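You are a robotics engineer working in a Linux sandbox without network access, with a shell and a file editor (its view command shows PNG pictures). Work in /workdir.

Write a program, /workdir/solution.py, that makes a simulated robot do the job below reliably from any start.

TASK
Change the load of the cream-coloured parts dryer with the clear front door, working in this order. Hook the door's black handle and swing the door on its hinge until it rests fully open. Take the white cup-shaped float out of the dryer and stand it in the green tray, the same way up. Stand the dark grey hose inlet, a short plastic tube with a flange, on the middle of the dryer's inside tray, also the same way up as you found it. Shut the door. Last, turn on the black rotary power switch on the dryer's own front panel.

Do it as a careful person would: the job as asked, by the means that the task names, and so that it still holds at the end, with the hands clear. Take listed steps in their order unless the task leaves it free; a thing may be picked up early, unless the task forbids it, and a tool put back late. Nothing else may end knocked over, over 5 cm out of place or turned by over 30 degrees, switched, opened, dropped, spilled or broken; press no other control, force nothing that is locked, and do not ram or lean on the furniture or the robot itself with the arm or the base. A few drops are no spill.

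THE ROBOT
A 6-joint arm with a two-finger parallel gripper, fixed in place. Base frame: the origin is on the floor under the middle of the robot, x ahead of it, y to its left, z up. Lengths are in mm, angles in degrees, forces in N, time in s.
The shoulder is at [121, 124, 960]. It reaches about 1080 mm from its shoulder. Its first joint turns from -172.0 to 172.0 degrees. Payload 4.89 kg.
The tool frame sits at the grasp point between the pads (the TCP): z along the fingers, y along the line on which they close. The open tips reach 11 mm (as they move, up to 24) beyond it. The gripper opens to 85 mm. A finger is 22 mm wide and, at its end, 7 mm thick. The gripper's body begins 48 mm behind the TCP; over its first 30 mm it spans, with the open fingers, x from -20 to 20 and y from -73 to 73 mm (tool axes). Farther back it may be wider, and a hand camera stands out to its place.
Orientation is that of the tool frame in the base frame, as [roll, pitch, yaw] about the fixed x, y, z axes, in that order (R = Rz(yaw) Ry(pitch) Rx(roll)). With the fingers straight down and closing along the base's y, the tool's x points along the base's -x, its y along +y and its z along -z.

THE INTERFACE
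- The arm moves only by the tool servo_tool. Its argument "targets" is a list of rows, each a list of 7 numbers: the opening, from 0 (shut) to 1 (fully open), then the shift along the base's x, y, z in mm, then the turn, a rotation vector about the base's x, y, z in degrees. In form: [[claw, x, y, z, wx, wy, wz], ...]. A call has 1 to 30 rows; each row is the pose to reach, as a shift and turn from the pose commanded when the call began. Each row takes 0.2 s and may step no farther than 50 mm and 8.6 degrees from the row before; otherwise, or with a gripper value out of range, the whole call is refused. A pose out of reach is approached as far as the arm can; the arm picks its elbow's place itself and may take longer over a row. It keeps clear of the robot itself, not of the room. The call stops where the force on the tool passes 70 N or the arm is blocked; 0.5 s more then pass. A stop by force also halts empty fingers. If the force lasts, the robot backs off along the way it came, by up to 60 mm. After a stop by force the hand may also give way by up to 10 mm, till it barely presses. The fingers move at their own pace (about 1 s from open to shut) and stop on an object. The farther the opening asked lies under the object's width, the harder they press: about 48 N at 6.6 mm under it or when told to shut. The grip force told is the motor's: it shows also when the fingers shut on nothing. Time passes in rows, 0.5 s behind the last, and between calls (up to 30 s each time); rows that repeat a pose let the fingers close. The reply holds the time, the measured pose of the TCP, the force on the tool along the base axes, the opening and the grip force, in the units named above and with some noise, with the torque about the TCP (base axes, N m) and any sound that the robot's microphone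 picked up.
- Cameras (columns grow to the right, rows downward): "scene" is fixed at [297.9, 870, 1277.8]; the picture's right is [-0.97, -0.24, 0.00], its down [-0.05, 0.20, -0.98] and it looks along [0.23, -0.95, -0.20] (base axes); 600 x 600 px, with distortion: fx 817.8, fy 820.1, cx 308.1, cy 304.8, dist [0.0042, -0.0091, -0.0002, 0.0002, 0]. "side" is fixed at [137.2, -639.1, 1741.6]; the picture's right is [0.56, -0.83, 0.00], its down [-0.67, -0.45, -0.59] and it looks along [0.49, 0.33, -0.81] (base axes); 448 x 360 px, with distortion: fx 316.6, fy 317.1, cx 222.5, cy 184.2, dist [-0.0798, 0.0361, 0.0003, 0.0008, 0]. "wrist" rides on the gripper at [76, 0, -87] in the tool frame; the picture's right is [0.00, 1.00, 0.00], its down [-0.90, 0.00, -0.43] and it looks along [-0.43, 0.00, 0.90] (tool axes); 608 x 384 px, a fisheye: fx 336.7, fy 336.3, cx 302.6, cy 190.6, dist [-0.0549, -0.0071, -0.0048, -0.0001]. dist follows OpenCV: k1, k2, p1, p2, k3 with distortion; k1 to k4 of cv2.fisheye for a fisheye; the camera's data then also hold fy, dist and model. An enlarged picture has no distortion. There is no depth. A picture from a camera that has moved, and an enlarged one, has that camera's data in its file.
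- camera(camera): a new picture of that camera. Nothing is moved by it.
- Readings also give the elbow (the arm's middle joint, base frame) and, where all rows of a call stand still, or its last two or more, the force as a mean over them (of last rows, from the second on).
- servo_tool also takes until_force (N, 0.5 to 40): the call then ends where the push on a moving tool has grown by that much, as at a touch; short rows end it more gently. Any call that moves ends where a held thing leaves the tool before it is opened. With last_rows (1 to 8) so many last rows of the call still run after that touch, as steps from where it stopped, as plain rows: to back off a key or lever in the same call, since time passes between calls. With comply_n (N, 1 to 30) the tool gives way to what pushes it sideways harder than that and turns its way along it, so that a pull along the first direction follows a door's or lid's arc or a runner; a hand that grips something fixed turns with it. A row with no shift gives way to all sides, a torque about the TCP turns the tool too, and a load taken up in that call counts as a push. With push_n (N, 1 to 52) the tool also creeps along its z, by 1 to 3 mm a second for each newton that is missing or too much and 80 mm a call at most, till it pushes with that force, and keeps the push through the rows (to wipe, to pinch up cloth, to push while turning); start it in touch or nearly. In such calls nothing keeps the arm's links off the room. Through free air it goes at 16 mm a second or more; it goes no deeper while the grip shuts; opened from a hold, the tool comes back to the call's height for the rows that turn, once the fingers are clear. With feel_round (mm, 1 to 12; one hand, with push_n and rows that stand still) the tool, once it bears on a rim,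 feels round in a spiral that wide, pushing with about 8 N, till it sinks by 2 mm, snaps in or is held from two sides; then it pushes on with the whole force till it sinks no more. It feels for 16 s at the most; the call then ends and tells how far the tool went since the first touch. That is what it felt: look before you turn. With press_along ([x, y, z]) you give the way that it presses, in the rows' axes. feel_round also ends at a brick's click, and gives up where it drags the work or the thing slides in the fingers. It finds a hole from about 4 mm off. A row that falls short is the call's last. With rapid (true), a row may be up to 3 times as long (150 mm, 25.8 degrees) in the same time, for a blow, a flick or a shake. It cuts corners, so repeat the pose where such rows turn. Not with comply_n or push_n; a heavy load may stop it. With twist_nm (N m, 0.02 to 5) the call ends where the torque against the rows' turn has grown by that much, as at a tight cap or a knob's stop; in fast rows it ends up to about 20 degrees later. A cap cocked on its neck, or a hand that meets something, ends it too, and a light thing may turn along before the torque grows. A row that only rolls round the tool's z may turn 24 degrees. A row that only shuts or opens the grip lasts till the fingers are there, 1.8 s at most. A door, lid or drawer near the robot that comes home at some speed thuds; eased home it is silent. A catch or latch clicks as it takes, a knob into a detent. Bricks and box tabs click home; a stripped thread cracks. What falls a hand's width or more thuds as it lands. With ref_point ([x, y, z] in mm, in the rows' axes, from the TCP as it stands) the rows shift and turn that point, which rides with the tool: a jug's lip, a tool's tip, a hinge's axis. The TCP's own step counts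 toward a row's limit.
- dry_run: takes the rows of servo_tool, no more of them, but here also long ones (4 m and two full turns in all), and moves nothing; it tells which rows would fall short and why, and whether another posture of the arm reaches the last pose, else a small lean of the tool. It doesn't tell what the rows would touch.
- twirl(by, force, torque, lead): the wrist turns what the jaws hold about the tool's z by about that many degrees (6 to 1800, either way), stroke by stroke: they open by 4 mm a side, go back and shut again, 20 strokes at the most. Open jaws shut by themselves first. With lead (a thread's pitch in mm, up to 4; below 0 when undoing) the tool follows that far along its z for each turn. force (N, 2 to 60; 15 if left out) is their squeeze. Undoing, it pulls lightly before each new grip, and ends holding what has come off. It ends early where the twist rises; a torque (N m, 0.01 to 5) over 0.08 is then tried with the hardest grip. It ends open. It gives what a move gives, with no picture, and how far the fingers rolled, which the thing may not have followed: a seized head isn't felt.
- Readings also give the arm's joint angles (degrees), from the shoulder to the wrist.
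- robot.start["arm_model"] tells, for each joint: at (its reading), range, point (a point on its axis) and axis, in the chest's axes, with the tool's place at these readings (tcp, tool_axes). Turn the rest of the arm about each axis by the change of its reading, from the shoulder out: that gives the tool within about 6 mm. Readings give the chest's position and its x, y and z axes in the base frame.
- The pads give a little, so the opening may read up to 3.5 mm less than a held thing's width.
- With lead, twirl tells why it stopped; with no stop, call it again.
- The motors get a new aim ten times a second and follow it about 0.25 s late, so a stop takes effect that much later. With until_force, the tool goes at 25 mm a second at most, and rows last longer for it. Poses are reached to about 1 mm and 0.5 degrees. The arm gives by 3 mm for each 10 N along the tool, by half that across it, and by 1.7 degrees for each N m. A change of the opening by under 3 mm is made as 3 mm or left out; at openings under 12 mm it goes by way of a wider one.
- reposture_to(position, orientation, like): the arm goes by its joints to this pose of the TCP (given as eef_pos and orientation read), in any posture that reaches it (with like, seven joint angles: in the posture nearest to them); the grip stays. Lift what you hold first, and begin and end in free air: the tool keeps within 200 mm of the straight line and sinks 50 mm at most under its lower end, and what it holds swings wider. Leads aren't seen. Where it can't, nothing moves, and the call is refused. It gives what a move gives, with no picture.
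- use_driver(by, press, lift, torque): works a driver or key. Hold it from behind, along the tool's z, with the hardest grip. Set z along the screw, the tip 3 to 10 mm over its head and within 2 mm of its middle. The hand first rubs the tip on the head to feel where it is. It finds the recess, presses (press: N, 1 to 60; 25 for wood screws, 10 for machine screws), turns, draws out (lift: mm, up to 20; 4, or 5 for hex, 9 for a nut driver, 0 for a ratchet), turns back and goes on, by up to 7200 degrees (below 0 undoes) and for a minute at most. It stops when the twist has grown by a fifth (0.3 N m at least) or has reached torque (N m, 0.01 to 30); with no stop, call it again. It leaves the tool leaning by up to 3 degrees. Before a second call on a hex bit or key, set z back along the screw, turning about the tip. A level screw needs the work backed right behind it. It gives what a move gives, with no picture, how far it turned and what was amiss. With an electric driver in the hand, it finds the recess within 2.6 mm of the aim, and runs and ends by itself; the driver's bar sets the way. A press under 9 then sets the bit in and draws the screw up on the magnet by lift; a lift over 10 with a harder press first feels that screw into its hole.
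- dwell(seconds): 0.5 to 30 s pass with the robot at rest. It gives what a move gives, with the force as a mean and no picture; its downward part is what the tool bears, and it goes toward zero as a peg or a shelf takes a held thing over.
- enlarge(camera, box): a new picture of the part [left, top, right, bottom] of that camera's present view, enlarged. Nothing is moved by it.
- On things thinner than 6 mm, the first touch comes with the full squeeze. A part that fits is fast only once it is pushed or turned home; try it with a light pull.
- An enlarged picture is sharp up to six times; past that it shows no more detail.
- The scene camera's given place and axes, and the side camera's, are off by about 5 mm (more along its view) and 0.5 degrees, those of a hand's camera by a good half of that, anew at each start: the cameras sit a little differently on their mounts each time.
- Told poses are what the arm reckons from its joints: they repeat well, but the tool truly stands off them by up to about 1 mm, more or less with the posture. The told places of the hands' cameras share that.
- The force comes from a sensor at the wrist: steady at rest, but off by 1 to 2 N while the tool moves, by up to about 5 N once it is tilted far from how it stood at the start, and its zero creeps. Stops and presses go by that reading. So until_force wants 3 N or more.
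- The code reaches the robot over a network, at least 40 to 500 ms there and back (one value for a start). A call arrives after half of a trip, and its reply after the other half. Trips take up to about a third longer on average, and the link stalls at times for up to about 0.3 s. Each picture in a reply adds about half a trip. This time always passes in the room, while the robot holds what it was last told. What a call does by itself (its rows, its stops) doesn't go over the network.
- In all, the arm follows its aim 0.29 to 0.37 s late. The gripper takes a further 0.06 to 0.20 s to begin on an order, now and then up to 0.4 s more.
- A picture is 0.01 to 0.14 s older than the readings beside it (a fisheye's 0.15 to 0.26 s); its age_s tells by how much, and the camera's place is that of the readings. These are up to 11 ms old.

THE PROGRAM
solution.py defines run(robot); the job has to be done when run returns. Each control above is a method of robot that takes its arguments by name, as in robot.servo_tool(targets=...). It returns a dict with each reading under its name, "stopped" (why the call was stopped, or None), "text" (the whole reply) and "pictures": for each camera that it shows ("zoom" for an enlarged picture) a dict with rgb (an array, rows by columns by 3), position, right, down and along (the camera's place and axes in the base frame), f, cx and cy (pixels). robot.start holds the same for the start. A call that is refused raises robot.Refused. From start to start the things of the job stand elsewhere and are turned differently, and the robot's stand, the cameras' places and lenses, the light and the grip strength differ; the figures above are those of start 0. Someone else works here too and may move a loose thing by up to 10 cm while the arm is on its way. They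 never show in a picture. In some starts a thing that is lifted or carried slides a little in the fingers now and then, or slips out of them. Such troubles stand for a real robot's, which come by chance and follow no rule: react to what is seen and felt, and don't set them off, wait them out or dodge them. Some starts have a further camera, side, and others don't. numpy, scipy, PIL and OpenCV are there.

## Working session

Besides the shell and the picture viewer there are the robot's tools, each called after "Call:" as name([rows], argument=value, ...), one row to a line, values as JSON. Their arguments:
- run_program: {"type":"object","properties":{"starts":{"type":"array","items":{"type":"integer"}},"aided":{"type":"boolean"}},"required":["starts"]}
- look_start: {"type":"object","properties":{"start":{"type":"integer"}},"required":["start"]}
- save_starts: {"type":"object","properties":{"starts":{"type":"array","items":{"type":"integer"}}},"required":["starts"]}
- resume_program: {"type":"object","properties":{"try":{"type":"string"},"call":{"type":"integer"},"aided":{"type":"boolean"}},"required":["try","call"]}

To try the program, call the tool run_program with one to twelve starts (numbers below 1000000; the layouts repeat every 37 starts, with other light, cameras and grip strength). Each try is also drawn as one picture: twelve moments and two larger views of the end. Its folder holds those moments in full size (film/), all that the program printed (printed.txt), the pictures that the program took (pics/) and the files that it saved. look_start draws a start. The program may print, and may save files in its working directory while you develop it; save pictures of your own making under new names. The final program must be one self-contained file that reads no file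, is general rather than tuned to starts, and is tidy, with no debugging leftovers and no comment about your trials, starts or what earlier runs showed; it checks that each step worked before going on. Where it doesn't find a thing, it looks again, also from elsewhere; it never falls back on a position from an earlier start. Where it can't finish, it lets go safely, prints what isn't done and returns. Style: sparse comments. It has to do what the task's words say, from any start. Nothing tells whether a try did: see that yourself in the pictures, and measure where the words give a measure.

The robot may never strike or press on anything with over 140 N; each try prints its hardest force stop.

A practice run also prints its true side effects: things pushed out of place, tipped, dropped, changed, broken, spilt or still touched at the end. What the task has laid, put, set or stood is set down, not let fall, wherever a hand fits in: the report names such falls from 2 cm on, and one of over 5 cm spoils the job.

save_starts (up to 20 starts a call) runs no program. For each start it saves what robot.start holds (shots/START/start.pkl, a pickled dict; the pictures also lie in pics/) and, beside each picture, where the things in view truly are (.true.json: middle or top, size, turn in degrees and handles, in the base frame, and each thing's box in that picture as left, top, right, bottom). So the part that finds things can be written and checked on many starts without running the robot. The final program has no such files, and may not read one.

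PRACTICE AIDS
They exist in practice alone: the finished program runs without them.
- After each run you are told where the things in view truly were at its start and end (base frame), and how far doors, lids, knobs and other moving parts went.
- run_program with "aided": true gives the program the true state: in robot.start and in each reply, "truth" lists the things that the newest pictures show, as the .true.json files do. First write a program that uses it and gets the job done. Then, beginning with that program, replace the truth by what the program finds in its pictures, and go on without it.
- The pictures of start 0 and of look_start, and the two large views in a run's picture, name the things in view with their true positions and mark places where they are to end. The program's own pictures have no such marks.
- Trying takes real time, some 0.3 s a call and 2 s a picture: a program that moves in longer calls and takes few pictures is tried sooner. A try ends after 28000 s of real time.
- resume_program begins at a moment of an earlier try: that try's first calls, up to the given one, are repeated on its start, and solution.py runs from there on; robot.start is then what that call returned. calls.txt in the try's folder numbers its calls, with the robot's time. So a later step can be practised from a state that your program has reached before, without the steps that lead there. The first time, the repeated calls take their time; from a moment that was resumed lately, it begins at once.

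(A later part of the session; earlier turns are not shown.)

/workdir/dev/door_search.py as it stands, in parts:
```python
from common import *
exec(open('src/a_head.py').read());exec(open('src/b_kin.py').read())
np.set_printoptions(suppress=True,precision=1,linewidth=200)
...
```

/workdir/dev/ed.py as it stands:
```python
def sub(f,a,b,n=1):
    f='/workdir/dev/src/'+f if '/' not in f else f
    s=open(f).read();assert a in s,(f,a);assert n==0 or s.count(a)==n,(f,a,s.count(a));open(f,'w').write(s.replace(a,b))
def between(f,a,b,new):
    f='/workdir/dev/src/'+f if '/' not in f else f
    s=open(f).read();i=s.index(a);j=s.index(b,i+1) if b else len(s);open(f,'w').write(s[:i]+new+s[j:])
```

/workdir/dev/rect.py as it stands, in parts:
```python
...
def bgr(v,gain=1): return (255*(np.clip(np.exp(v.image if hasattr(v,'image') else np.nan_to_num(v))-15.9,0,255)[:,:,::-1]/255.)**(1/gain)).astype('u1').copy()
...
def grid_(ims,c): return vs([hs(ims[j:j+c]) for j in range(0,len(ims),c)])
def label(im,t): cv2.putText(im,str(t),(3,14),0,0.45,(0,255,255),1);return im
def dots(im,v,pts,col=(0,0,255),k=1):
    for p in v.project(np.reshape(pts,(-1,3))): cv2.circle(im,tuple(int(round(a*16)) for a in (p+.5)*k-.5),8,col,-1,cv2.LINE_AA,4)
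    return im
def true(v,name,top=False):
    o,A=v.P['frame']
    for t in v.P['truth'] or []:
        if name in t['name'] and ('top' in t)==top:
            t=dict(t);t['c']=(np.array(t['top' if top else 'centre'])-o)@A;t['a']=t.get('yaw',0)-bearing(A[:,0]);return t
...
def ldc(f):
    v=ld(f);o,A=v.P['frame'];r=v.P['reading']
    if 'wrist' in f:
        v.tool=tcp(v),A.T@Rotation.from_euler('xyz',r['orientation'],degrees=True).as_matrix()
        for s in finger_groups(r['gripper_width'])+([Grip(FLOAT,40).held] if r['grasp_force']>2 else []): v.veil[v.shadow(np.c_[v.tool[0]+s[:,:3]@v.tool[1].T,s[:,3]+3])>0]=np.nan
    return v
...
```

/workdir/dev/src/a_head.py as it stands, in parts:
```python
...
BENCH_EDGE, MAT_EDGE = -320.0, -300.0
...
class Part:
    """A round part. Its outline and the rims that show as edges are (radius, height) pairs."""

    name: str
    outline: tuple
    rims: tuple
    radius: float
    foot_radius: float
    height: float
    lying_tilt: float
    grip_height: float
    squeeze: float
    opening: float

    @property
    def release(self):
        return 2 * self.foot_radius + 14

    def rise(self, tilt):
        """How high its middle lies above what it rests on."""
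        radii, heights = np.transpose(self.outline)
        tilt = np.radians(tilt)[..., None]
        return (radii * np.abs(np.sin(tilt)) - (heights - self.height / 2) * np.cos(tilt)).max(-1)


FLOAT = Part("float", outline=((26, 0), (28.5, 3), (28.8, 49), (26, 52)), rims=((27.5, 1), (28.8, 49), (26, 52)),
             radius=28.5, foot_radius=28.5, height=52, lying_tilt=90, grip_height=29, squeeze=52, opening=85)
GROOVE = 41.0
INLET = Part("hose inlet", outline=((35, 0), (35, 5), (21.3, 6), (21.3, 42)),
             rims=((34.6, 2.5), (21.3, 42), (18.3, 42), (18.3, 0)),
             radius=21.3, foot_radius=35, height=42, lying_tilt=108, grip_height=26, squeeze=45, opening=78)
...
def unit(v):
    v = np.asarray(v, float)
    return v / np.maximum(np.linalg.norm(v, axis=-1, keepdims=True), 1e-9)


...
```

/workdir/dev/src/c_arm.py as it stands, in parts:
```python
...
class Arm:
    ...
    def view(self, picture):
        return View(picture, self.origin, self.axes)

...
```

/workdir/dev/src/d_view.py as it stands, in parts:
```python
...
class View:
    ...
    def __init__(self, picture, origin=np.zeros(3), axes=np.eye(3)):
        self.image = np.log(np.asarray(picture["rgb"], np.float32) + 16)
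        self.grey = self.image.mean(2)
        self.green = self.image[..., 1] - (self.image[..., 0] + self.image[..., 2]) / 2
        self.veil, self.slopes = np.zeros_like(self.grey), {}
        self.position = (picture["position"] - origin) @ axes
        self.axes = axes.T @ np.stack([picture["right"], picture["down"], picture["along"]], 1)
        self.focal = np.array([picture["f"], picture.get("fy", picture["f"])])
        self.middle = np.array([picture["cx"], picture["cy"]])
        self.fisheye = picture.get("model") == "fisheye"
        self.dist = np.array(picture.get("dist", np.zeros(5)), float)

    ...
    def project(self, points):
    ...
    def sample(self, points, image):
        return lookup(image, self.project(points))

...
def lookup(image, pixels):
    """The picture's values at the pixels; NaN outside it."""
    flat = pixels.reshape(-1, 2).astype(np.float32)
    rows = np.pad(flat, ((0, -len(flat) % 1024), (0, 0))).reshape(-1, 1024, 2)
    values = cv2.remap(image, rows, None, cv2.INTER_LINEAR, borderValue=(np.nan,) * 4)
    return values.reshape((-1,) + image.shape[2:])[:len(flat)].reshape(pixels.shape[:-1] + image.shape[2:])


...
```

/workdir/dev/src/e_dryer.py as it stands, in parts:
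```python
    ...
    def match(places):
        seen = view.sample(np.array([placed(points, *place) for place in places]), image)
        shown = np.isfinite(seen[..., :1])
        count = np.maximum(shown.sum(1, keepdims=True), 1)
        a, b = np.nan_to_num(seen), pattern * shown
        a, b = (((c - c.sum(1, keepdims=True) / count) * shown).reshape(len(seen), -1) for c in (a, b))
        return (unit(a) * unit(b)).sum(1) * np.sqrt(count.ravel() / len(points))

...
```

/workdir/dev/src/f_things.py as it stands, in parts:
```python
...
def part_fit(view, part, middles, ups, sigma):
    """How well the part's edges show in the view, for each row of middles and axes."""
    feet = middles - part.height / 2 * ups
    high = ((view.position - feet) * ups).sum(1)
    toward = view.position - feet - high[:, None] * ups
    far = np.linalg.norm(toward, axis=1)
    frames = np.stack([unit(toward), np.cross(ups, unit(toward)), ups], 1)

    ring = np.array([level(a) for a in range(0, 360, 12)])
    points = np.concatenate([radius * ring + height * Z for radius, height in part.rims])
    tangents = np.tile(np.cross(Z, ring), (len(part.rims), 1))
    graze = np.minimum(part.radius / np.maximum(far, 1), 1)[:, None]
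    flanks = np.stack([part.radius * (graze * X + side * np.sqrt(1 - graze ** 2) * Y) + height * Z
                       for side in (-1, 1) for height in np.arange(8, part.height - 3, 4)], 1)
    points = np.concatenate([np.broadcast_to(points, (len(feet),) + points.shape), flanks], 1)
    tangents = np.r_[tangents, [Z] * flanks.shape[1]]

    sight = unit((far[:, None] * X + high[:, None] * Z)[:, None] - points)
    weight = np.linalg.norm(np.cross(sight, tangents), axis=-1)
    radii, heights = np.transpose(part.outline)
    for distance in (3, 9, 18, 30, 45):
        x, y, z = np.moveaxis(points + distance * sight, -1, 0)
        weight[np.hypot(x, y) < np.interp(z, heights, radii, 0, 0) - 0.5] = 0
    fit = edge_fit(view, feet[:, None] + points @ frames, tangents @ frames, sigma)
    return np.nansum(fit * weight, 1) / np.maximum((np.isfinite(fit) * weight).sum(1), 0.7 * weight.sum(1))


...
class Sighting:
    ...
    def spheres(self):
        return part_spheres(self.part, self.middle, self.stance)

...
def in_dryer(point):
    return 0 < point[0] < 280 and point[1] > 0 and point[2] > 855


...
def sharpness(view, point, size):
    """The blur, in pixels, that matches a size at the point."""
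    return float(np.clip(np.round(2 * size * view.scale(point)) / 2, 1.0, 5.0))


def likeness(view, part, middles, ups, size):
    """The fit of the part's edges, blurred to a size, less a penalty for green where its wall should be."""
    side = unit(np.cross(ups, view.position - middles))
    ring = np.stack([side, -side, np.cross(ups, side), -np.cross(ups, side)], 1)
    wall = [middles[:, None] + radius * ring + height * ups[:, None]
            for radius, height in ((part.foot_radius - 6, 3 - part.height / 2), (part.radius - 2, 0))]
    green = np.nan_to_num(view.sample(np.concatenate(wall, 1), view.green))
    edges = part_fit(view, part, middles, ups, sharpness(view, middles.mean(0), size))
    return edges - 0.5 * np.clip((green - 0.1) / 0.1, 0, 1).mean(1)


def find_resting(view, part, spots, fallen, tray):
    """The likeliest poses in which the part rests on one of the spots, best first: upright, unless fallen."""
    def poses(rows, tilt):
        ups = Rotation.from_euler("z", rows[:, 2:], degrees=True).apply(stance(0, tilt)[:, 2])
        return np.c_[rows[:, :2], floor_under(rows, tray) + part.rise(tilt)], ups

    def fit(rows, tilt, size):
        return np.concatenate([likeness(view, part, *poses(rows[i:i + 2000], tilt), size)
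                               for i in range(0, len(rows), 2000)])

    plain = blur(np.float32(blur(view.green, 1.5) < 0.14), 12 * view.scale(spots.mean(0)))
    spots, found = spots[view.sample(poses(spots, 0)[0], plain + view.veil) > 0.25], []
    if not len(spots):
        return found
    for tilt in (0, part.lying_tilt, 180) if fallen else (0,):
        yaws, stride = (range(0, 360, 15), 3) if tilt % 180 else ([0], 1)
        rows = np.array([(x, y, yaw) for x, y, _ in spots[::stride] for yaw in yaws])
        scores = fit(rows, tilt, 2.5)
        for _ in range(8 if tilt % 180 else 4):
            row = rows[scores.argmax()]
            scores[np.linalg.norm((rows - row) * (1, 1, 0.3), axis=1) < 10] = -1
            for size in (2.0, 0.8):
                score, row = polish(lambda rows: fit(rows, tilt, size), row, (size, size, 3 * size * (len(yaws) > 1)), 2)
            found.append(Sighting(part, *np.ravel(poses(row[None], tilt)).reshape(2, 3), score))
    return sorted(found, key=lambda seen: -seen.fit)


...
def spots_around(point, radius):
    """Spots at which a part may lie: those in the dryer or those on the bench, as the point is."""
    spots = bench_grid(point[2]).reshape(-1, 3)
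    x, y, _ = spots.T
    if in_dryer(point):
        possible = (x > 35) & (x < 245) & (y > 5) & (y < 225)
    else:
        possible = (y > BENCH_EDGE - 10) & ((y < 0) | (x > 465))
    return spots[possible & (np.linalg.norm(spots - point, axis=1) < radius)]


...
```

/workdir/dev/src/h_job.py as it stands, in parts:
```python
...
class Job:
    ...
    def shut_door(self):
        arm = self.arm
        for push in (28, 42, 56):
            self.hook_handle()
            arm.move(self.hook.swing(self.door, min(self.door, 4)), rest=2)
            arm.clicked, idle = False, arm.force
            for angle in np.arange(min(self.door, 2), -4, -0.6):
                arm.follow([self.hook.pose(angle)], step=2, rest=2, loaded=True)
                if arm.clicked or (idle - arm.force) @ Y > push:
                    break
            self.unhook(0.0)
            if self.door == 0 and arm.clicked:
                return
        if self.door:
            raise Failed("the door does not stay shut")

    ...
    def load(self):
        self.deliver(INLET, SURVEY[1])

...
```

```bash
cd /workdir/dev; cat > t.py <<'E'
from rect import *
R='/workdir/runs/019_start14/'
ims=[]
for n in (76,102,105,108):
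    v=ldc(R+f'p{n:03d}_wrist.pkl');im=bgr(v)
    if n in(76,102):
        r=find_resting(v,INLET,spots_around(np.array([260,-96,828.]),420),True,np.array([900,-200,0.]))
        print([(s.middle.round(),round(s.fit,2)) for s in r[:8]])
        for s in r[:3]: dots(im,v,s.spheres[:,:3])
    ims.append(label(im,n))
cv2.imwrite('o.png',grid_(ims,2))
E
python t.py
```

```text
[(array([ 362., -315.,  828.]), np.float64(0.89)), (array([464., -34., 828.]), np.float64(0.87)), (array([ 552., -315.,  828.]), np.float64(0.78)), (array([ 387., -313.,  828.]), np.float64(0.75)), (array([ 537., -315.,  828.]), np.float64(0.69)), (array([ -54., -318.,  828.]), np.float64(0.69)), (array([ 508., -315.,  828.]), np.float64(0.67)), (array([ -67., -319.,  828.]), np.float64(0.67))]
[(array([ 104., -312.,  828.]), np.float64(0.78)), (array([ 458., -310.,  828.]), np.float64(0.76)), (array([ 114., -312.,  828.]), np.float64(0.72)), (array([ 460., -315.,  828.]), np.float64(0.7)), (array([ 215., -316.,  828.]), np.float64(0.66)), (array([ 480., -310.,  828.]), np.float64(0.64)), (array([ 602., -309.,  828.]), np.float64(0.6)), (array([ 549., -310.,  828.]), np.float64(0.6))]
```

View /workdir/dev/o.png

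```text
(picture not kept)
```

```bash
cd /workdir/dev; cp -r src src_v2; python - <<'E'
from ed import *
sub('f_things.py','''    weight = np.linalg.norm(np.cross(sight, tangents), axis=-1)
''','''    weight = np.linalg.norm(np.cross(sight, tangents), axis=-1)
    crosswise = np.minimum(np.abs(tangents[:, 1]) / (weight + 1e-6), 1) ** 2
''')
sub('f_things.py','''    return np.nansum(fit * weight, 1) / np.maximum((np.isfinite(fit) * weight).sum(1), 0.7 * weight.sum(1))
''','''    fits = [np.nansum(fit * w, 1) / np.maximum((np.isfinite(fit) * w).sum(1), 0.7 * w.sum(1))
            for w in (weight * crosswise, weight * (1 - crosswise))]
    return (np.mean(fits, 0) + np.min(fits, 0)) / 2  # straight lines fit only one of the two directions
''')
E
ls /workdir/runs | tail -40 | tr '\n' ' '; cat > t_parts.py <<'E'
from rect import *
import time
# every saved downward view with truth: true part score vs best false score
for R in sys.argv[1:]:
  for f in sorted(glob.glob(R+'/p*wrist.pkl')):
    v=ldc(f)
    t=v.tool[0];p=np.degrees(np.arcsin(-v.tool[1][2,2]))
    if abs(p-65)>2 or not (abs(t[2]-1080)<3 or abs(t[2]-960)<3): continue
    tr=true(v,'good tray',True);tray=np.array([*tr['c'][:2],tr['a']]) if tr else np.array([2000,0,0.])
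    spot=np.r_[t[:2]+95*unit(v.tool[1][:2,2]),800]
    out=f'{f[14:-10]} z{t[2]:.0f}'
    for part,name in((INLET,'hose inlet'),(FLOAT,'float')):
        T=true(v,name);r=find_resting(v,part,spots_around(spot,420 if t[2]>1000 else 130),True,tray)
        good=[s for s in r if T and np.linalg.norm(s.middle-T['c'])<25];bad=[s for s in r if not T or np.linalg.norm(s.middle-T['c'])>60]
        vis=T and not in_dryer(T['c']) and np.linalg.norm(T['c']-spot)<(400 if t[2]>1000 else 110)
        out+=f' | {name[:5]} '+((f'{good[0].fit:.2f} t{good[0].tilt:.0f}/{T["tilt"]}' if good else 'MISS '+str(v.project(T['c']).round())) if vis else '-')+(f' false {bad[0].fit:.2f} {bad[0].middle[:2].round()} t{bad[0].tilt:.0f}' if bad else '')
    print(out,flush=True)
E
(python t_parts.py /workdir/runs/019_start{14,7,1,2,5} > a.txt &  python t_parts.py /workdir/runs/019_start{32,10,12,21,6} /workdir/runs/017_start0 > b.txt; wait); cat a.txt b.txt
```

```text
008_start32 008_start4 008_start5 008_start6 008_start7 008_start8 008_start9 009_start10 010_start10 011_start3 012_start32 013_start6 014_start7 015_start1 015_start14 015_start15 015_start16 015_start18 015_start19 015_start31 016_start7 017_start0 017_start18 017_start4 017_start9 018_start0 018_start3 018_start9 019_start1 019_start10 019_start12 019_start14 019_start2 019_start21 019_start31 019_start32 019_start5 019_start6 019_start7 019_start8 019_start14/p029 z1080 | hose  0.73 t0/0 false 0.50 [ 797. -162.] t108 | float - false 0.58 [ 340. -224.] t180
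019_start14/p056 z1080 | hose  0.75 t0/0 false 0.49 [ 793. -161.] t108 | float 0.95 t180/0 false 0.64 [ 802. -192.] t90
019_start14/p059 z1080 | hose  0.82 t0/0 false 0.50 [ 762. -321.] t108 | float 0.90 t180/0 false 0.62 [ 854. -190.] t90
019_start14/p062 z960 | hose  0.86 t0/0 false 0.32 [ 834. -184.] t180 | float - false 0.50 [ 705. -164.] t0
019_start14/p076 z1080 | hose  0.84 t108/106 false 0.65 [ 362. -315.] t108 | float 0.93 t180/0 false 0.54 [ 232. -216.] t90
019_start14/p079 z960 | hose  0.86 t108/106 | float - false 0.30 [467. -38.] t0
019_start14/p102 z1080 | hose  0.72 t108/106 false 0.47 [ 537. -184.] t108 | float 0.90 t0/0 false 0.64 [ 233. -209.] t180
019_start14/p105 z960 | hose  - false 0.54 [ 305. -250.] t108 | float - false 0.53 [ 211. -233.] t180
019_start7/p029 z1080 | hose  0.77 t0/0 false 0.48 [ 285. -226.] t0 | float - false 0.58 [ 868. -196.] t90
019_start7/p054 z1080 | hose  0.66 t0/0 false 0.52 [ 314. -214.] t108 | float 0.95 t180/0 false 0.60 [ 868. -195.] t90
019_start7/p057 z1080 | hose  0.81 t0/0 false 0.45 [ 917. -187.] t108 | float 0.93 t0/0 false 0.67 [ 915. -196.] t90
019_start7/p060 z960 | hose  0.76 t0/0 false 0.59 [ 854. -201.] t108 | float - false 0.46 [ 772. -294.] t0
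019_start7/p066 z1080 | hose  0.80 t0/0 false 0.60 [ 927. -200.] t108 | float 0.90 t180/0 false 0.46 [ 918. -184.] t90
019_start7/p069 z960 | hose  0.83 t0/0 false 0.49 [ 854. -200.] t108 | float - false 0.47 [ 785. -237.] t180
019_start7/p083 z1080 | hose  0.82 t0/0 false 0.70 [ 325. -320.] t108 | float 0.93 t180/0 false 0.59 [ 373. -209.] t180
019_start7/p086 z960 | hose  - false 0.59 [ 272. -249.] t108 | float - false 0.44 [ 388. -244.] t90
019_start7/p092 z960 | hose  0.78 t0/0 false 0.34 [ 399. -208.] t180 | float - false 0.52 [461. -90.] t90
019_start1/p029 z1080 | hose  0.76 t0/0 false 0.54 [ 329. -228.] t0 | float - false 0.59 [ 423. -231.] t0
019_start1/p056 z1080 | hose  0.75 t0/0 false 0.59 [ 439. -228.] t0 | float 0.96 t180/0 false 0.66 [ 915. -196.] t90
019_start1/p059 z1080 | hose  0.77 t0/0 false 0.50 [ 618. -152.] t0 | float 0.94 t180/0 false 0.61 [ 450. -231.] t90
019_start1/p062 z960 | hose  0.81 t0/0 false 0.50 [ 902. -200.] t108 | float - false 0.52 [ 814. -152.] t0
019_start2/p029 z1080 | hose  0.80 t0/0 false 0.53 [ 387. -327.] t108 | float - false 0.57 [ 571. -198.] t90
019_start2/p057 z1080 | hose  0.73 t0/0 false 0.57 [ 100. -226.] t0 | float 0.96 t180/0 false 0.66 [ 577. -197.] t90
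019_start2/p061 z1080 | hose  0.76 t0/0 false 0.45 [969.  21.] t108 | float - false 0.58 [ 772. -198.] t90
019_start2/p064 z960 | hose  0.87 t0/0 false 0.49 [ 563. -201.] t108 | float - false 0.51 [ 479. -149.] t0
019_start2/p075 z1080 | hose  0.81 t0/0 false 0.62 [ 388. -320.] t108 | float 0.93 t0/0 false 0.54 [506. -78.] t180
019_start2/p078 z960 | hose  0.86 t0/0 false 0.46 [ 566. -166.] t108 | float - false 0.62 [ 571. -167.] t90
019_start5/p029 z1080 | hose  0.73 t0/0 false 0.49 [ 131. -212.] t108 | float - false 0.57 [ 218. -228.] t90
019_start5/p063 z1079 | hose  0.71 t0/0 false 0.56 [ 130. -221.] t108 | float 0.95 t180/0 false 0.64 [ 676. -198.] t90
019_start5/p067 z1080 | hose  0.78 t0/0 false 0.51 [ 866. -165.] t108 | float 0.80 t180/0 false 0.52 [ 733. -175.] t90
019_start5/p070 z960 | hose  0.84 t0/0 false 0.37 [ 700. -167.] t108 | float - false 0.46 [ 582. -158.] t180
019_start32/p029 z1080 | hose  - false 0.50 [ 327. -226.] t108 | float - false 0.55 [ 464. -221.] t90
019_start32/p032 z1081 | hose  0.65 t0/0 false 0.57 [ 451. -228.] t0 | float - false 0.63 [ 461. -231.] t90
019_start32/p057 z1080 | hose  0.69 t0/0 false 0.52 [ 778. -335.] t108 | float 0.87 t180/0 false 0.57 [ 455. -236.] t90
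019_start32/p060 z1081 | hose  0.75 t0/0 false 0.53 [ 372. -216.] t108 | float 0.91 t180/0 false 0.59 [ 360. -226.] t90
019_start32/p063 z960 | hose  0.78 t0/0 false 0.61 [ 916. -201.] t108 | float - false 0.53 [ 917. -195.] t90
019_start32/p077 z1080 | hose  0.79 t0/0 false 0.65 [ 453. -322.] t108 | float MISS [416. 269.] false 0.58 [ 353. -211.] t90
019_start32/p080 z960 | hose  - false 0.44 [ 466. -246.] t108 | float - false 0.61 [ 344. -241.] t90
019_start32/p086 z960 | hose  0.79 t0/0 | float - false 0.45 [595. -89.] t180
019_start32/p103 z1080 | hose  0.77 t0/0 false 0.70 [ 366. -323.] t108 | float 0.82 t180/0 false 0.59 [ 430. -212.] t180
019_start32/p106 z960 | hose  - false 0.50 [ 324. -251.] t108 | float - false 0.53 [ 329. -243.] t90
019_start32/p112 z961 | hose  0.78 t0/0 false 0.30 [ 441. -217.] t180 | float - false 0.52 [ 437. -209.] t90
019_start32/p129 z1080 | hose  0.76 t0/0 false 0.69 [  81. -322.] t108 | float - false 0.68 [ 330. -211.] t90
019_start32/p132 z959 | hose  0.80 t0/0 | float - false 0.46 [205. -78.] t180
019_start10/p029 z1080 | hose  0.75 t0/0 false 0.55 [ 602. -199.] t108 | float - false 0.63 [ 667. -196.] t90
019_start10/p056 z1080 | hose  0.79 t0/0 false 0.52 [ 406. -321.] t108 | float 0.95 t180/0 false 0.59 [ 618. -194.] t90
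019_start10/p059 z1080 | hose  0.32 t180/0 false 0.54 [ 304. -112.] t108 | float 0.85 t180/0 false 0.55 [ 613. -196.] t90
019_start10/p062 z1080 | hose  0.34 t180/0 false 0.54 [ 305. -112.] t108 | float 0.86 t180/0 false 0.50 [ 614. -191.] t90
019_start10/p066 z1080 | hose  - false 0.70 [ 680. -201.] t108 | float - false 0.68 [ 670. -194.] t90
019_start10/p070 z1080 | hose  0.75 t0/0 false 0.53 [ 604. -200.] t108 | float 0.88 t180/0 false 0.54 [ 664. -174.] t90
019_start10/p074 z960 | hose  0.76 t0/0 | float - false 0.42 [ 492. -259.] t180
019_start12/p029 z1080 | hose  - false 0.51 [ 331. -224.] t180 | float - false 0.66 [ 815. -195.] t90
019_start12/p056 z1080 | hose  0.80 t0/0 false 0.45 [ 865. -182.] t108 | float 0.95 t180/0 false 0.60 [ 339. -236.] t90
019_start12/p059 z1080 | hose  0.75 t0/0 false 0.44 [ 360. -214.] t108 | float 0.93 t180/0 false 0.58 [ 862. -174.] t90
019_start12/p062 z959 | hose  0.75 t0/0 false 0.70 [ 998. -196.] t108 | float - false 0.47 [ 888. -285.] t180
019_start21/p029 z1080 | hose  0.76 t0/0 false 0.52 [ 313. -228.] t0 | float - false 0.65 [ 791. -197.] t90
019_start21/p056 z1080 | hose  0.76 t0/0 false 0.46 [ 838. -189.] t108 | float 0.96 t180/0 false 0.54 [ 790. -201.] t90
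019_start21/p059 z1080 | hose  0.80 t0/0 false 0.45 [ 338. -216.] t108 | float 0.88 t0/0 false 0.61 [ 839. -198.] t90
019_start21/p062 z960 | hose  0.80 t0/0 false 0.55 [ 777. -201.] t108 | float - false 0.51 [ 697. -278.] t180
019_start6/p029 z1081 | hose  0.74 t0/0 false 0.55 [ 261. -258.] t0 | float - false 0.62 [ 268. -258.] t90
019_start6/p056 z1080 | hose  0.71 t0/0 false 0.49 [ 264. -260.] t0 | float 0.96 t180/0 false 0.57 [ 730. -232.] t90
019_start6/p059 z1080 | hose  0.77 t0/0 false 0.53 [ 296. -239.] t108 | float 0.91 t180/0 false 0.54 [ 286. -250.] t90
019_start6/p062 z960 | hose  0.85 t0/0 false 0.40 [ 769. -203.] t108 | float - false 0.53 [ 781. -205.] t90
017_start0/p029 z1080 | hose  0.79 t0/0 false 0.50 [ 105. -231.] t108 | float - false 0.65 [ 698. -196.] t90
017_start0/p047 z1080 | hose  0.71 t0/0 false 0.49 [ 644. -167.] t108 | float 0.97 t180/0 false 0.68 [ 650. -195.] t90
017_start0/p050 z961 | hose  - false 0.46 [ 364. -165.] t0 | float 0.90 t0/0
017_start0/p062 z1080 | hose  0.73 t0/0 false 0.51 [ 645. -167.] t108 | float 0.94 t180/0 false 0.65 [ 649. -198.] t90
017_start0/p065 z960 | hose  - false 0.46 [ 421. -115.] t0 | float 0.88 t0/0 false 0.34 [ 535. -129.] t180
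017_start0/p084 z1080 | hose  0.82 t0/0 false 0.51 [ 838. -165.] t108 | float 0.88 t90/90 false 0.53 [950.   6.] t90
017_start0/p087 z960 | hose  - false 0.57 [652. -63.] t108 | float 0.87 t90/90 false 0.45 [ 570. -123.] t180
017_start0/p095 z1080 | hose  0.84 t0/0 false 0.54 [ 639. -317.] t108 | float 0.88 t90/90 false 0.54 [950.  13.] t90
017_start0/p098 z960 | hose  - false 0.56 [652. -64.] t108 | float 0.90 t90/90 false 0.49 [ 691. -172.] t90
017_start0/p106 z1080 | hose  0.83 t0/0 false 0.50 [957.  25.] t108 | float 0.89 t90/90 false 0.54 [947.  18.] t90
017_start0/p109 z960 | hose  - false 0.53 [652. -63.] t108 | float 0.89 t90/90 false 0.52 [ 696. -167.] t90
017_start0/p117 z1080 | hose  0.82 t0/0 false 0.50 [ 838. -165.] t108 | float 0.87 t90/90 false 0.53 [948.  18.] t90
017_start0/p120 z960 | hose  - false 0.54 [652. -64.] t108 | float 0.90 t90/90 false 0.47 [ 565. -123.] t0
017_start0/p128 z1080 | hose  0.83 t0/0 false 0.48 [ 638. -317.] t108 | float 0.89 t90/90 false 0.52 [ 676. -328.] t90
017_start0/p131 z960 | hose  - false 0.54 [652. -64.] t108 | float 0.88 t90/90 false 0.45 [ 693. -171.] t90
017_start0/p139 z1079 | hose  0.84 t0/0 false 0.54 [ 637. -317.] t108 | float 0.87 t90/90 false 0.55 [945.  19.] t90
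017_start0/p142 z960 | hose  - false 0.46 [645. -53.] t108 | float 0.88 t90/90 false 0.43 [ 570. -123.] t180
017_start0/p162 z1079 | hose  0.61 t0/0 false 0.61 [  74. -213.] t108 | float 0.94 t0/0 false 0.60 [ 157. -219.] t180
017_start0/p165 z961 | hose  - false 0.45 [185. -85.] t0 | float 0.87 t0/0 false 0.46 [ 180. -207.] t180
017_start0/p185 z1080 | hose  0.79 t0/0 false 0.50 [ 367. -153.] t108 | float 0.87 t180/0 false 0.53 [ 708. -177.] t90
017_start0/p188 z960 | hose  0.82 t0/0 false 0.27 [ 679. -167.] t108 | float - false 0.52 [ 554. -134.] t0
017_start0/p199 z1080 | hose  0.82 t0/0 false 0.52 [ 207. -208.] t108 | float 0.90 t180/0 false 0.54 [ 646. -172.] t90
017_start0/p202 z960 | hose  0.86 t0/0 false 0.30 [ 668. -168.] t108 | float - false 0.50 [ 541. -129.] t0
```

```bash
cd /workdir/dev; cat > t_tone.py <<'E'
from rect import *
def wallpts(view,s):
    part,middles,ups=s.part,s.middle[None],s.up[None]
    side = unit(np.cross(ups, view.position - middles))
    ring = np.stack([side, -side, np.cross(ups, side), -np.cross(ups, side)], 1)
    return np.concatenate([middles[:, None] + radius * ring + height * ups[:, None] for radius, height in ((part.foot_radius - 6, 3 - part.height / 2), (part.radius - 2, 0))],1)[0]
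rows={}
for f in sorted(glob.glob('/workdir/runs/01[789]*/p*wrist.pkl')):
    v=ldc(f)
    if v.P['reading']['grasp_force']>2: continue
    for part,name in((INLET,'hose inlet'),(FLOAT,'float')):
        T=true(v,name)
        if not T or T['tilt']>5 or np.linalg.norm(T['c']-v.position)>520: continue
        if in_dryer(T['c']) and not(v.tool[0][2]<960 and 60<v.tool[0][0]<220): continue
        g=v.sample(wallpts(v,Sighting(part,T['c'],Z)),v.grey+v.veil)
        if not np.isfinite(g).all(): continue
        rows.setdefault((name,bool(in_dryer(T['c']))),[]).append((np.median(g),np.median(g)-np.median(v.grey[np.isfinite(v.veil)]),g.min(),g.max(),g.std()))
np.set_printoptions(precision=2)
for k,r in rows.items(): print(k,len(r));print(np.percentile(r,[0,2,50,98,100],axis=0))
E
python t_tone.py; cat > t.py <<'E'
from rect import *
ims=[label(bgr(ldc(f'/workdir/runs/019_start{s}/p{n:03d}_wrist.pkl')),f'{s} {n}') for s,n in((10,59),(10,62),(32,77),(12,62))]
cv2.imwrite('o.png',grid_(ims,2))
E
python t.py; grep -v '^ *$' ../runs/019_start1/printed.txt | grep -v "^#.*\(dwell\|camera\)" | sed -n '75,140p' | cut -c1-170
```

```text
('hose inlet', False) 166
[[ 3.41 -1.31  2.88  4.19  0.2 ]
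 [ 3.61 -1.08  3.1   4.32  0.31]
 [ 4.24 -0.48  3.42  4.67  0.45]
 [ 4.68 -0.27  3.91  5.2   0.58]
 [ 4.77 -0.21  4.33  5.34  0.62]]
('float', True) 56
[[ 4.42 -0.12  3.61  4.62  0.08]
 [ 4.43 -0.08  3.63  4.62  0.08]
 [ 4.74  0.21  4.45  4.95  0.17]
 [ 5.27  0.82  4.99  5.46  0.38]
 [ 5.29  0.87  5.03  5.56  0.4 ]]
('float', False) 111
[[ 4.56 -0.04  3.5   4.98  0.04]
 [ 4.68  0.02  3.72  5.25  0.07]
 [ 5.19  0.36  4.66  5.53  0.3 ]
 [ 5.6   0.85  5.37  5.6   0.53]
 [ 5.6   0.86  5.46  5.6   0.56]]
('hose inlet', True) 16
[[ 3.64 -0.68  2.96  4.    0.31]
 [ 3.66 -0.68  2.98  4.01  0.31]
 [ 3.91 -0.61  3.17  4.32  0.38]
 [ 4.14 -0.48  3.36  4.51  0.45]
 [ 4.15 -0.47  3.38  4.53  0.45]]
>> bring Stop(worth=np.float64(15.626549301448264), pose=(array([139.4,  99.6, 893.8]), array([[ 0.1,  1. ,  0.1],
       [ 0.7, -0.1,  0.7],
       [ 0.7,  0. , -0.7]])), joints=array([ -27.2,   32.4,  111.7,  189.8,  106.6, -164.4]), middle=array([140., 106., 883.]), axes=array([[ 0.1, -1. ,  0. ],
       [ 1. ,  0.1,  0. ],
       [ 0. ,  0. ,  1. ]])) (0.0s)
#74 servo 14  t 174.8 [140.4  99.6 911.2] F [ 1.1 -0.  -0.3] M [-0.13, 0.13, 0.14] w 58.9 34.8 q [-33, 47, 82, 176, 102, -168]  
#75 servo 1 {'until_force': 5} t 175.9 [139.1  99.4 908.2] F [0.1 0.5 0. ] M [-0.2, 0.04, 0.0] w 58.9 34.9 q [-33, 48, 82, 177, 102, -169]  
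#76 servo 14 {'until_force': 4} t 179.3 [139.2  99.5 893.8] F [1.1 0.4 0.5] M [-0.16, 0.13, 0.1] w 58.9 35.1 q [-33, 49, 82, 178, 102, -169] stopped in row 13: the force 
#77 servo 3  t 181.2 [139.2  99.5 893.8] F [1.1 0.4 0.3] M [-0.19, 0.13, 0.13] w 84.4 0.0 q [-33, 49, 82, 178, 102, -169]  
#78 servo 8  t 183.7 [133.1  29.9 899.5] F [ 0.4  1.1 -0.1] M [-0.2, 0.08, 0.04] w 84.4 0.0 q [-31, 42, 95, 183, 104, -167]  
  . track [140.8 105.2 883. ] 0.83
#81 servo 5  t 187.2 [126.2 -50.1 905.1] F [ 0.6  1.4 -0.1] M [-0.25, 0.06, 0.04] w 84.4 0.0 q [-28, 35, 107, 189, 106, -165]  
#82 servo 3  t 189.4 [126.3 -49.9 905.2] F [ 0.7  1.2 -0.1] M [-0.17, 0.11, 0.1] w 27.6 0.1 q [-28, 35, 107, 189, 106, -165]  
#83 servo 30  t 197.4 [-136.8 -252.  1204.2] F [-0.6  0.8  0.4] M [-0.18, 0.04, -0.1] w 27.6 0.0 q [4, 32, 44, 77, 123, 31]  
#84 servo 17  t 201.7 [-175.  -282.6  972.8] F [-0.3  1.1  0.3] M [-0.22, 0.08, -0.12] w 27.6 0.1 q [10, 43, 62, 91, 133, 111]  
  . door_angle 110.1 0.85
>> see_door 110.0 (0.1s)
#87 servo 14 {'until_force': 8} t 206.9 [-129.5 -244.2  971.8] F [-1.   1.   0.1] M [-0.18, -0.02, -0.17] w 27.6 0.1 q [6, 40, 69, 98, 134, 105]  
#88 servo 3  t 208.8 [-129.5 -244.4  971.9] F [-1.1  1.1 -0.2] M [-0.16, -0.01, -0.15] w 14.8 0.2 q [6, 40, 69, 98, 134, 105]  
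#89 servo 30  t 215.6 [ 240.  -136.1  971.7] F [ 0.4 -1.  -0.5] M [0.05, 0.05, -0.03] w 14.8 0.1 q [-55, 12, 128, 178, 59, -33]  
#90 servo 8  t 218.1 [270.  -57.1 972.1] F [ 1.2 -1.3 -0.5] M [0.06, 0.03, -0.06] w 14.8 0.1 q [-61, 22, 112, 158, 45, -57]  
#91 servo 7  t 220.4 [271.9 -48.5 972.2] F [ 0.7 -4.6 -0.8] M [0.08, 0.06, -0.12] w 15.2 1.0 q [-61, 23, 109, 154, 44, -60]  
#92 servo 4  t 222.0 [272.2 -46.9 971.9] F [ 0.3 -9.7 -0.4] M [0.05, 0.13, -0.05] w 15.6 3.5 q [-61, 23, 109, 153, 44, -61]  
#93 servo 4  t 223.7 [272.4 -45.9 971.7] F [ -0.9 -16.1  -0. ] M [-0.04, 0.1, 0.04] w 16.8 6.6 q [-61, 23, 108, 152, 44, -62]  
#94 servo 4  t 225.4 [272.7 -44.5 972. ] F [  0.1 -21.7   0.5] M [0.01, 0.25, 0.11] w 17.2 9.1 q [-61, 23, 108, 151, 43, -63]  
#95 servo 4  t 227.1 [273.  -42.8 971.7] F [ -0.6 -28.9   1.2] M [0.01, 0.08, 0.08] w 18.4 11.9 q [-61, 24, 107, 150, 43, -64]  
#96 servo 4  t 228.7 [273.1 -41.9 971.9] F [ -0.1 -35.3   0.2] M [0.24, 0.15, 0.09] w 19.2 15.0 q [-61, 24, 106, 149, 43, -65]  
#97 servo 3  t 230.3 [272.7 -44.2 971.8] F [  0.2 -22.6  -0.1] M [0.13, 0.24, 0.15] w 17.6 9.1 q [-61, 23, 108, 151, 43, -63]  
#98 servo 3  t 233.3 [271.4 -46.7 971.8] F [ 1.6 -1.5  0. ] M [-0.01, 0.06, -0.01] w 28.4 0.0 q [-61, 23, 108, 151, 43, -63]  
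#99 servo 8  t 235.7 [325.1 -64.9 971.6] F [ 0.8 -1.7 -0.9] M [0.12, 0.08, -0.11] w 28.4 0.0 q [-67, 20, 111, 146, 42, -71]  
  . door_angle 2.6 0.71
>> see_door 2.625 (0.1s)
#102 servo 3  t 238.8 [324.9 -64.8 971.7] F [ 1.2 -1.4 -0.9] M [0.09, 0.13, -0.03] w 28.4 0.0 q [-67, 20, 111, 146, 42, -70]  
#103 servo 1  t 239.9 [319.2 -87.6 972. ] F [ 2.3 -0.6 -0.7] M [0.01, 0.21, 0.09] w 28.4 0.1 q [-67, 17, 116, 151, 42, -67]  
  . door_angle 2.6 0.72
>> see_door 2.625 (0.1s)
#106 servo 14 {'until_force': 8} t 245.2 [271.4 -50.7 972.2] F [ 2.  -1.6 -0.9] M [0.13, 0.19, -0.01] w 28.4 0.1 q [-61, 22, 110, 156, 44, -58]  
#107 servo 3  t 247.0 [271.3 -50.7 972.2] F [ 2.  -1.5 -0.5] M [0.06, 0.14, 0.01] w 15.2 0.0 q [-61, 22, 110, 156, 44, -58]  
#108 servo 3  t 248.5 [271.8 -51.7 971.9] F [ 2.  -1.3 -0.5] M [0.07, 0.11, -0.01] w 15.2 0.1 q [-61, 22, 110, 156, 45, -59]  
#109 servo 4  t 250.2 [272.3 -49.2 972. ] F [ 2.  -1.8 -0.6] M [0.14, 0.17, -0.05] w 15.2 0.1 q [-61, 22, 110, 156, 44, -59]  
#110 servo 4  t 251.9 [272.7 -47.8 972.1] F [ 0.6 -7.7  0.6] M [0.02, 0.15, -0.01] w 15.9 2.8 q [-61, 23, 109, 154, 44, -60]  
#111 servo 4  t 253.5 [273.2 -46.4 972. ] F [  0.  -13.    0.9] M [-0.16, 0.14, 0.09] w 16.8 5.3 q [-61, 23, 109, 153, 44, -61]  
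#112 servo 4  t 255.2 [273.4 -45.2 972.1] F [  0.5 -19.7   1.1] M [-0.17, 0.23, 0.13] w 17.6 8.0 q [-61, 23, 108, 152, 44, -62]  
#113 servo 4  t 257.5 [273.7 -44.2 972.2] F [  0.1 -26.    1.4] M [-0.07, 0.21, 0.16] w 17.6 11.3 q [-62, 23, 107, 150, 43, -64]  
#114 servo 4  t 259.2 [273.9 -42.3 972. ] F [ -1.  -34.1   0.9] M [0.01, 0.24, 0.18] w 18.8 14.3 q [-62, 24, 107, 149, 43, -65]  
#115 servo 4  t 260.9 [274.3 -39.4 971.8] F [ -0.9 -32.3   0.7] M [-0.03, 0.1, 0.07] w 18.4 12.9 q [-62, 24, 106, 148, 43, -65]  
#116 servo 4  t 262.5 [274.7 -36.2 972.1] F [ -0.9 -31.9   0.6] M [-0.04, 0.13, 0.15] w 18.4 13.4 q [-62, 24, 105, 147, 43, -66]  {'heard': 'click'}
#117 servo 6  t 265.2 [274.3 -38.9 971.9] F [ 1.6 -0.9 -0.9] M [0.06, 0.16, 0.01] w 15.2 0.1 q [-61, 24, 107, 152, 44, -62]  
#118 servo 3  t 267.1 [274.3 -38.9 971.9] F [ 1.3 -0.9 -0.8] M [0.09, 0.17, -0.01] w 28.1 0.1 q [-61, 24, 107, 152, 44, -62]  
#119 servo 8  t 269.6 [322.7 -73.6 972.2] F [ 1.5 -0.9 -0.8] M [0.04, 0.13, 0.0] w 28.4 0.0 q [-67, 19, 112, 146, 41, -71]  
  . door_angle 0.1 0.70
>> see_door 0.0 (0.1s)
#122 servo 3  t 272.9 [322.6 -73.4 972.2] F [ 1.5 -0.7 -0.4] M [-0.01, 0.08, 0.03] w 24.4 0.0 q [-67, 19, 112, 145, 41, -71]  
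#123 servo 10  t 276.0 [ 230.7 -175.9 1076.9] F [ 2.4 -2.8 -1.5] M [0.11, 0.18, -0.32] w 24.4 0.1 q [-68, 4, 121, 115, 17, -60]  
#124 repos 0  t 277.7 [ 198.6 -172.9 1134.8] F [ 2.  -3.8 -1.6] M [-0.15, -0.01, -0.45] w 24.4 0.1 q [-64, 3, 125, 90, -16, -40]  
#125 servo 23  t 283.2 [325.6 -91.  935.6] F [ 0.6 -0.6 -1.1] M [-0.03, 0.0, 0.01] w 24.4 0.1 q [-54, 21, 125, 56, -80, 0]  
#126 servo 14 {'until_force': 6} t 286.9 [326.  -21.5 935.5] F [-0.1 -0.9 -0.7] M [-0.08, -0.02, -0.07] w 24.4 0.0 q [-53, 27, 113, 51, -82, 0]  
#127 servo 3  t 288.9 [325.5 -21.5 935.5] F [-0.8 -0.3 -0.4] M [-0.65, 0.07, 0.22] w 10.0 35.0 q [-53, 27, 113, 51, -82, 0]  
#128 servo 26  t 295.0 [325.3 -21.5 935.8] F [-3.2 -0.2 -1.1] M [0.05, -0.06, -0.07] w 10.0 35.1 q [-53, 27, 113, 50, -82, 90]  {'heard': 'click'}
#129 servo 3  t 297.7 [325.3 -21.5 935.8] F [ 0.4 -0.1 -1.2] M [0.04, -0.01, -0.03] w 23.6 0.1 q [-53, 27, 113, 51, -82, 90]  
#130 servo 9  t 300.4 [ 326.6 -110.3  936.8] F [ 0.4  0.7 -0.6] M [-0.08, 0.01, 0.0] w 23.6 0.2 q [-55, 18, 128, 57, -79, 90]  
  . lamp_lit True
#133 servo 3  t 303.4 [ 326.  -171.3  995.8] F [ 0.3  0.3 -0.9] M [-0.06, 0.0, -0.05] w 23.6 0.1 q [-57, 3, 135, 47, -77, 90]  
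```

View /workdir/dev/o.png

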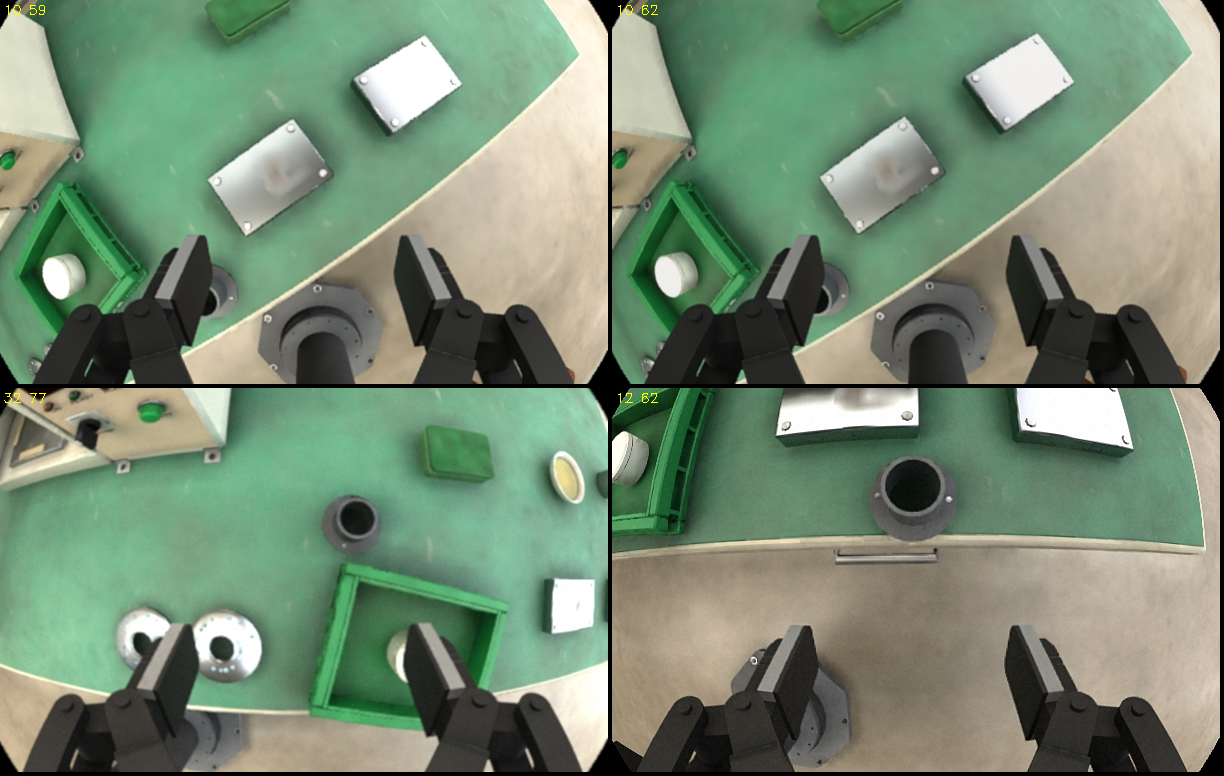

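```bash
cd /workdir/dev; python - <<'E'
from ed import *
between('f_things.py','def likeness(','def find_resting','''def likeness(view, part, middles, ups, size):
    """The fit of the part's edges, blurred to a size, less penalties for a wall that is green or of the wrong tone."""
    side = unit(np.cross(ups, view.position - middles))
    ring = np.stack([side, -side, np.cross(ups, side), -np.cross(ups, side)], 1)
    wall = [middles[:, None] + radius * ring + height * ups[:, None]
            for radius, height in ((part.foot_radius - 6, 3 - part.height / 2), (part.radius - 2, 0))]
    pixels = view.project(np.concatenate(wall, 1))
    green, tone = (np.nan_to_num(lookup(image, pixels)) for image in (view.green, view.tone))
    return (part_fit(view, part, middles, ups, sharpness(view, middles.mean(0), size))
            - 0.5 * np.clip((green - 0.1) / 0.1, 0, 1).mean(1) - np.clip(-part.tone * (np.median(tone, 1) + 0.1), 0, 0.3))


''')
sub('d_view.py','''        self.grey = self.image.mean(2)
''','''        self.grey = self.image.mean(2)
        self.tone = self.grey - np.median(self.grey[:len(self.grey) * 2 // 3])
''')
sub('a_head.py','''    name: str
    outline''','''    name: str
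    tone: int
    outline''')
sub('a_head.py','''"""A round part. Its outline and the rims that show as edges are (radius, height) pairs."""''','''"""A round part, light (tone 1) or dark (-1). Its outline and its visible rims are (radius, height) pairs."""''')
sub('a_head.py','''FLOAT = Part("float", outline=((26, 0), (28.5, 3), (28.8, 49), (26, 52)), rims=((27.5, 1), (28.8, 49), (26, 52)),
''','''FLOAT = Part("float", tone=1, outline=((26, 0), (28.5, 3), (28.8, 49), (26, 52)),
             rims=((27.5, 1), (28.8, 49), (26, 52)),
''')
sub('a_head.py','Part("hose inlet", outline','Part("hose inlet", tone=-1, outline')
sub('f_things.py','(y > BENCH_EDGE - 10)','(y > BENCH_EDGE)')
sub('h_job.py','for push in (28, 42, 56):','for push in (44, 52, 60):')
E
cat > t_parts2.py <<'E'
import re,sys
tr={'hose':[], 'float':[]};fa={'hose':[], 'float':[]}
for l in sys.stdin:
    p=l.split('|')
    for s in p[1:]:
        k=s.split()[0];m=re.match(r' \w+ +(0\.\d+) t',s);f=re.search(r'false (-?\d\.\d+)',s)
        if m: tr[k].append(float(m[1]))
        if f: fa[k].append(float(f[1]))
        if 'MISS' in s or m and float(m[1])<0.66 or f and float(f[1])>(0.55 if k=='hose' else 0.66): print(p[0],s.strip())
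import numpy as np
for k in tr: print(k,np.percentile(tr[k],[0,5,50]),np.percentile(fa[k],[50,95,100]))
E
(python t_parts.py /workdir/runs/019_start{14,7,1,2,5} > a.txt &  python t_parts.py /workdir/runs/019_start{32,10,12,21,6} /workdir/runs/017_start0 > b.txt; wait); cat a.txt b.txt | python t_parts2.py; python - <<'E'
import sys;sys.path.insert(0,'/workdir/dev')
from common import *
s,T=load(0)
for k,t in T.items(): print(k,{a:b for a,b in t.items() if a not in('name','box')})
print({k:v for k,v in s['pictures']['wrist'].items() if k!='rgb'})
E
```

```text
019_start7/p057 z1080  float 0.93 t0/0 false 0.67 [ 915. -196.] t90
019_start7/p083 z1080  hose  0.82 t0/0 false 0.70 [ 325. -320.] t108
019_start32/p032 z1081  hose  0.65 t0/0 false 0.32 [ 476. -232.] t180
019_start32/p077 z1080  hose  0.79 t0/0 false 0.56 [ 436. -230.] t108
019_start32/p077 z1080  float MISS [416. 269.] false 0.58 [ 353. -211.] t90
019_start32/p103 z1080  hose  0.77 t0/0 false 0.70 [ 365. -323.] t108
019_start32/p129 z1080  hose  0.76 t0/0 false 0.69 [  81. -322.] t108
019_start32/p129 z1080  float - false 0.68 [ 330. -211.] t90
019_start10/p059 z1080  hose  0.43 t108/0 false 0.25 [ 679. -196.] t108
019_start10/p062 z1080  hose  0.44 t108/0 false 0.28 [ 664. -324.] t108
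019_start10/p066 z1080  float - false 0.68 [ 670. -194.] t90
017_start0/p047 z1080  float 0.97 t180/0 false 0.68 [ 650. -195.] t90
017_start0/p162 z1079  hose  0.63 t0/0 false 0.61 [  74. -213.] t108
hose [0.43   0.6545 0.78  ] [0.315  0.5825 0.7   ]
float [0.8   0.853 0.9  ] [0.55 0.66 0.68]
parts dryer door {'centre': [789.0, -371.0, 968.0], 'handles': [[670.0, -430.0, 968.0]], 'moves': 'turns', 'axis': [0.0, 0.0, -1.0], 'pivot': [887.0, -264.0, 853.0], 'now': 0.0, 'shut_open': [0.0, 110.0]}
unwelded float {'centre': [861.0, -450.0, 888.0], 'size': [58.0, 58.0, 52.0], 'yaw': -58.0, 'tilt': 0, 'foot_top_z': [862.0, 914.0]}
washing bench good tray_top {'top': [508.0, -426.0, 808.0], 'size': [170.0, 130.0], 'yaw': 51.0}
hose inlet {'centre': [407.0, -569.0, 821.0], 'size': [61.0, 70.0, 42.0], 'yaw': 17.0, 'tilt': 0, 'foot_top_z': [800.0, 842.0]}
parts dryer power switch {'centre': [658.0, -496.0, 936.0], 'handles': [[654.0, -492.0, 936.0]], 'moves': 'turns', 'axis': [0.71, -0.71, 0.0], 'pivot': [667.0, -506.0, 936.0], 'now': 0.0, 'shut_open': [0.0, 90.0]}
wet washed fan shell[681.0, -153.0, 809.0] {'centre': [681.0, -153.0, 809.0], 'size': [90.0, 90.0, 18.0], 'yaw': -133.0, 'tilt': 0, 'foot_top_z': [800.0, 818.0]}
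wet washed fan shell[607.0, -227.0, 809.0] {'centre': [607.0, -227.0, 809.0], 'size': [90.0, 90.0, 18.0], 'yaw': -133.0, 'tilt': 0, 'foot_top_z': [800.0, 818.0]}
washing bench good tray {'centre': [508.0, -426.0, 825.0], 'size': [210.0, 170.0, 50.0], 'yaw': 51.0, 'tilt': 0, 'foot_top_z': [800.0, 850.0]}
{'position': array([ 476.3,  -93.1, 1195.6]), 'right': array([-3.e-04,  1.e+00,  5.e-04]), 'down': array([9.023e-01, 1.000e-04, 4.310e-01]), 'along': array([ 4.310e-01,  6.000e-04, -9.023e-01]), 'f': 336.7, 'cx': 302.6, 'cy': 190.6, 'fy': 336.3, 'dist': array([-0.0549, -0.0071, -0.0048, -0.0001]), 'model': 'fisheye', 'age_s': 0.248}
```

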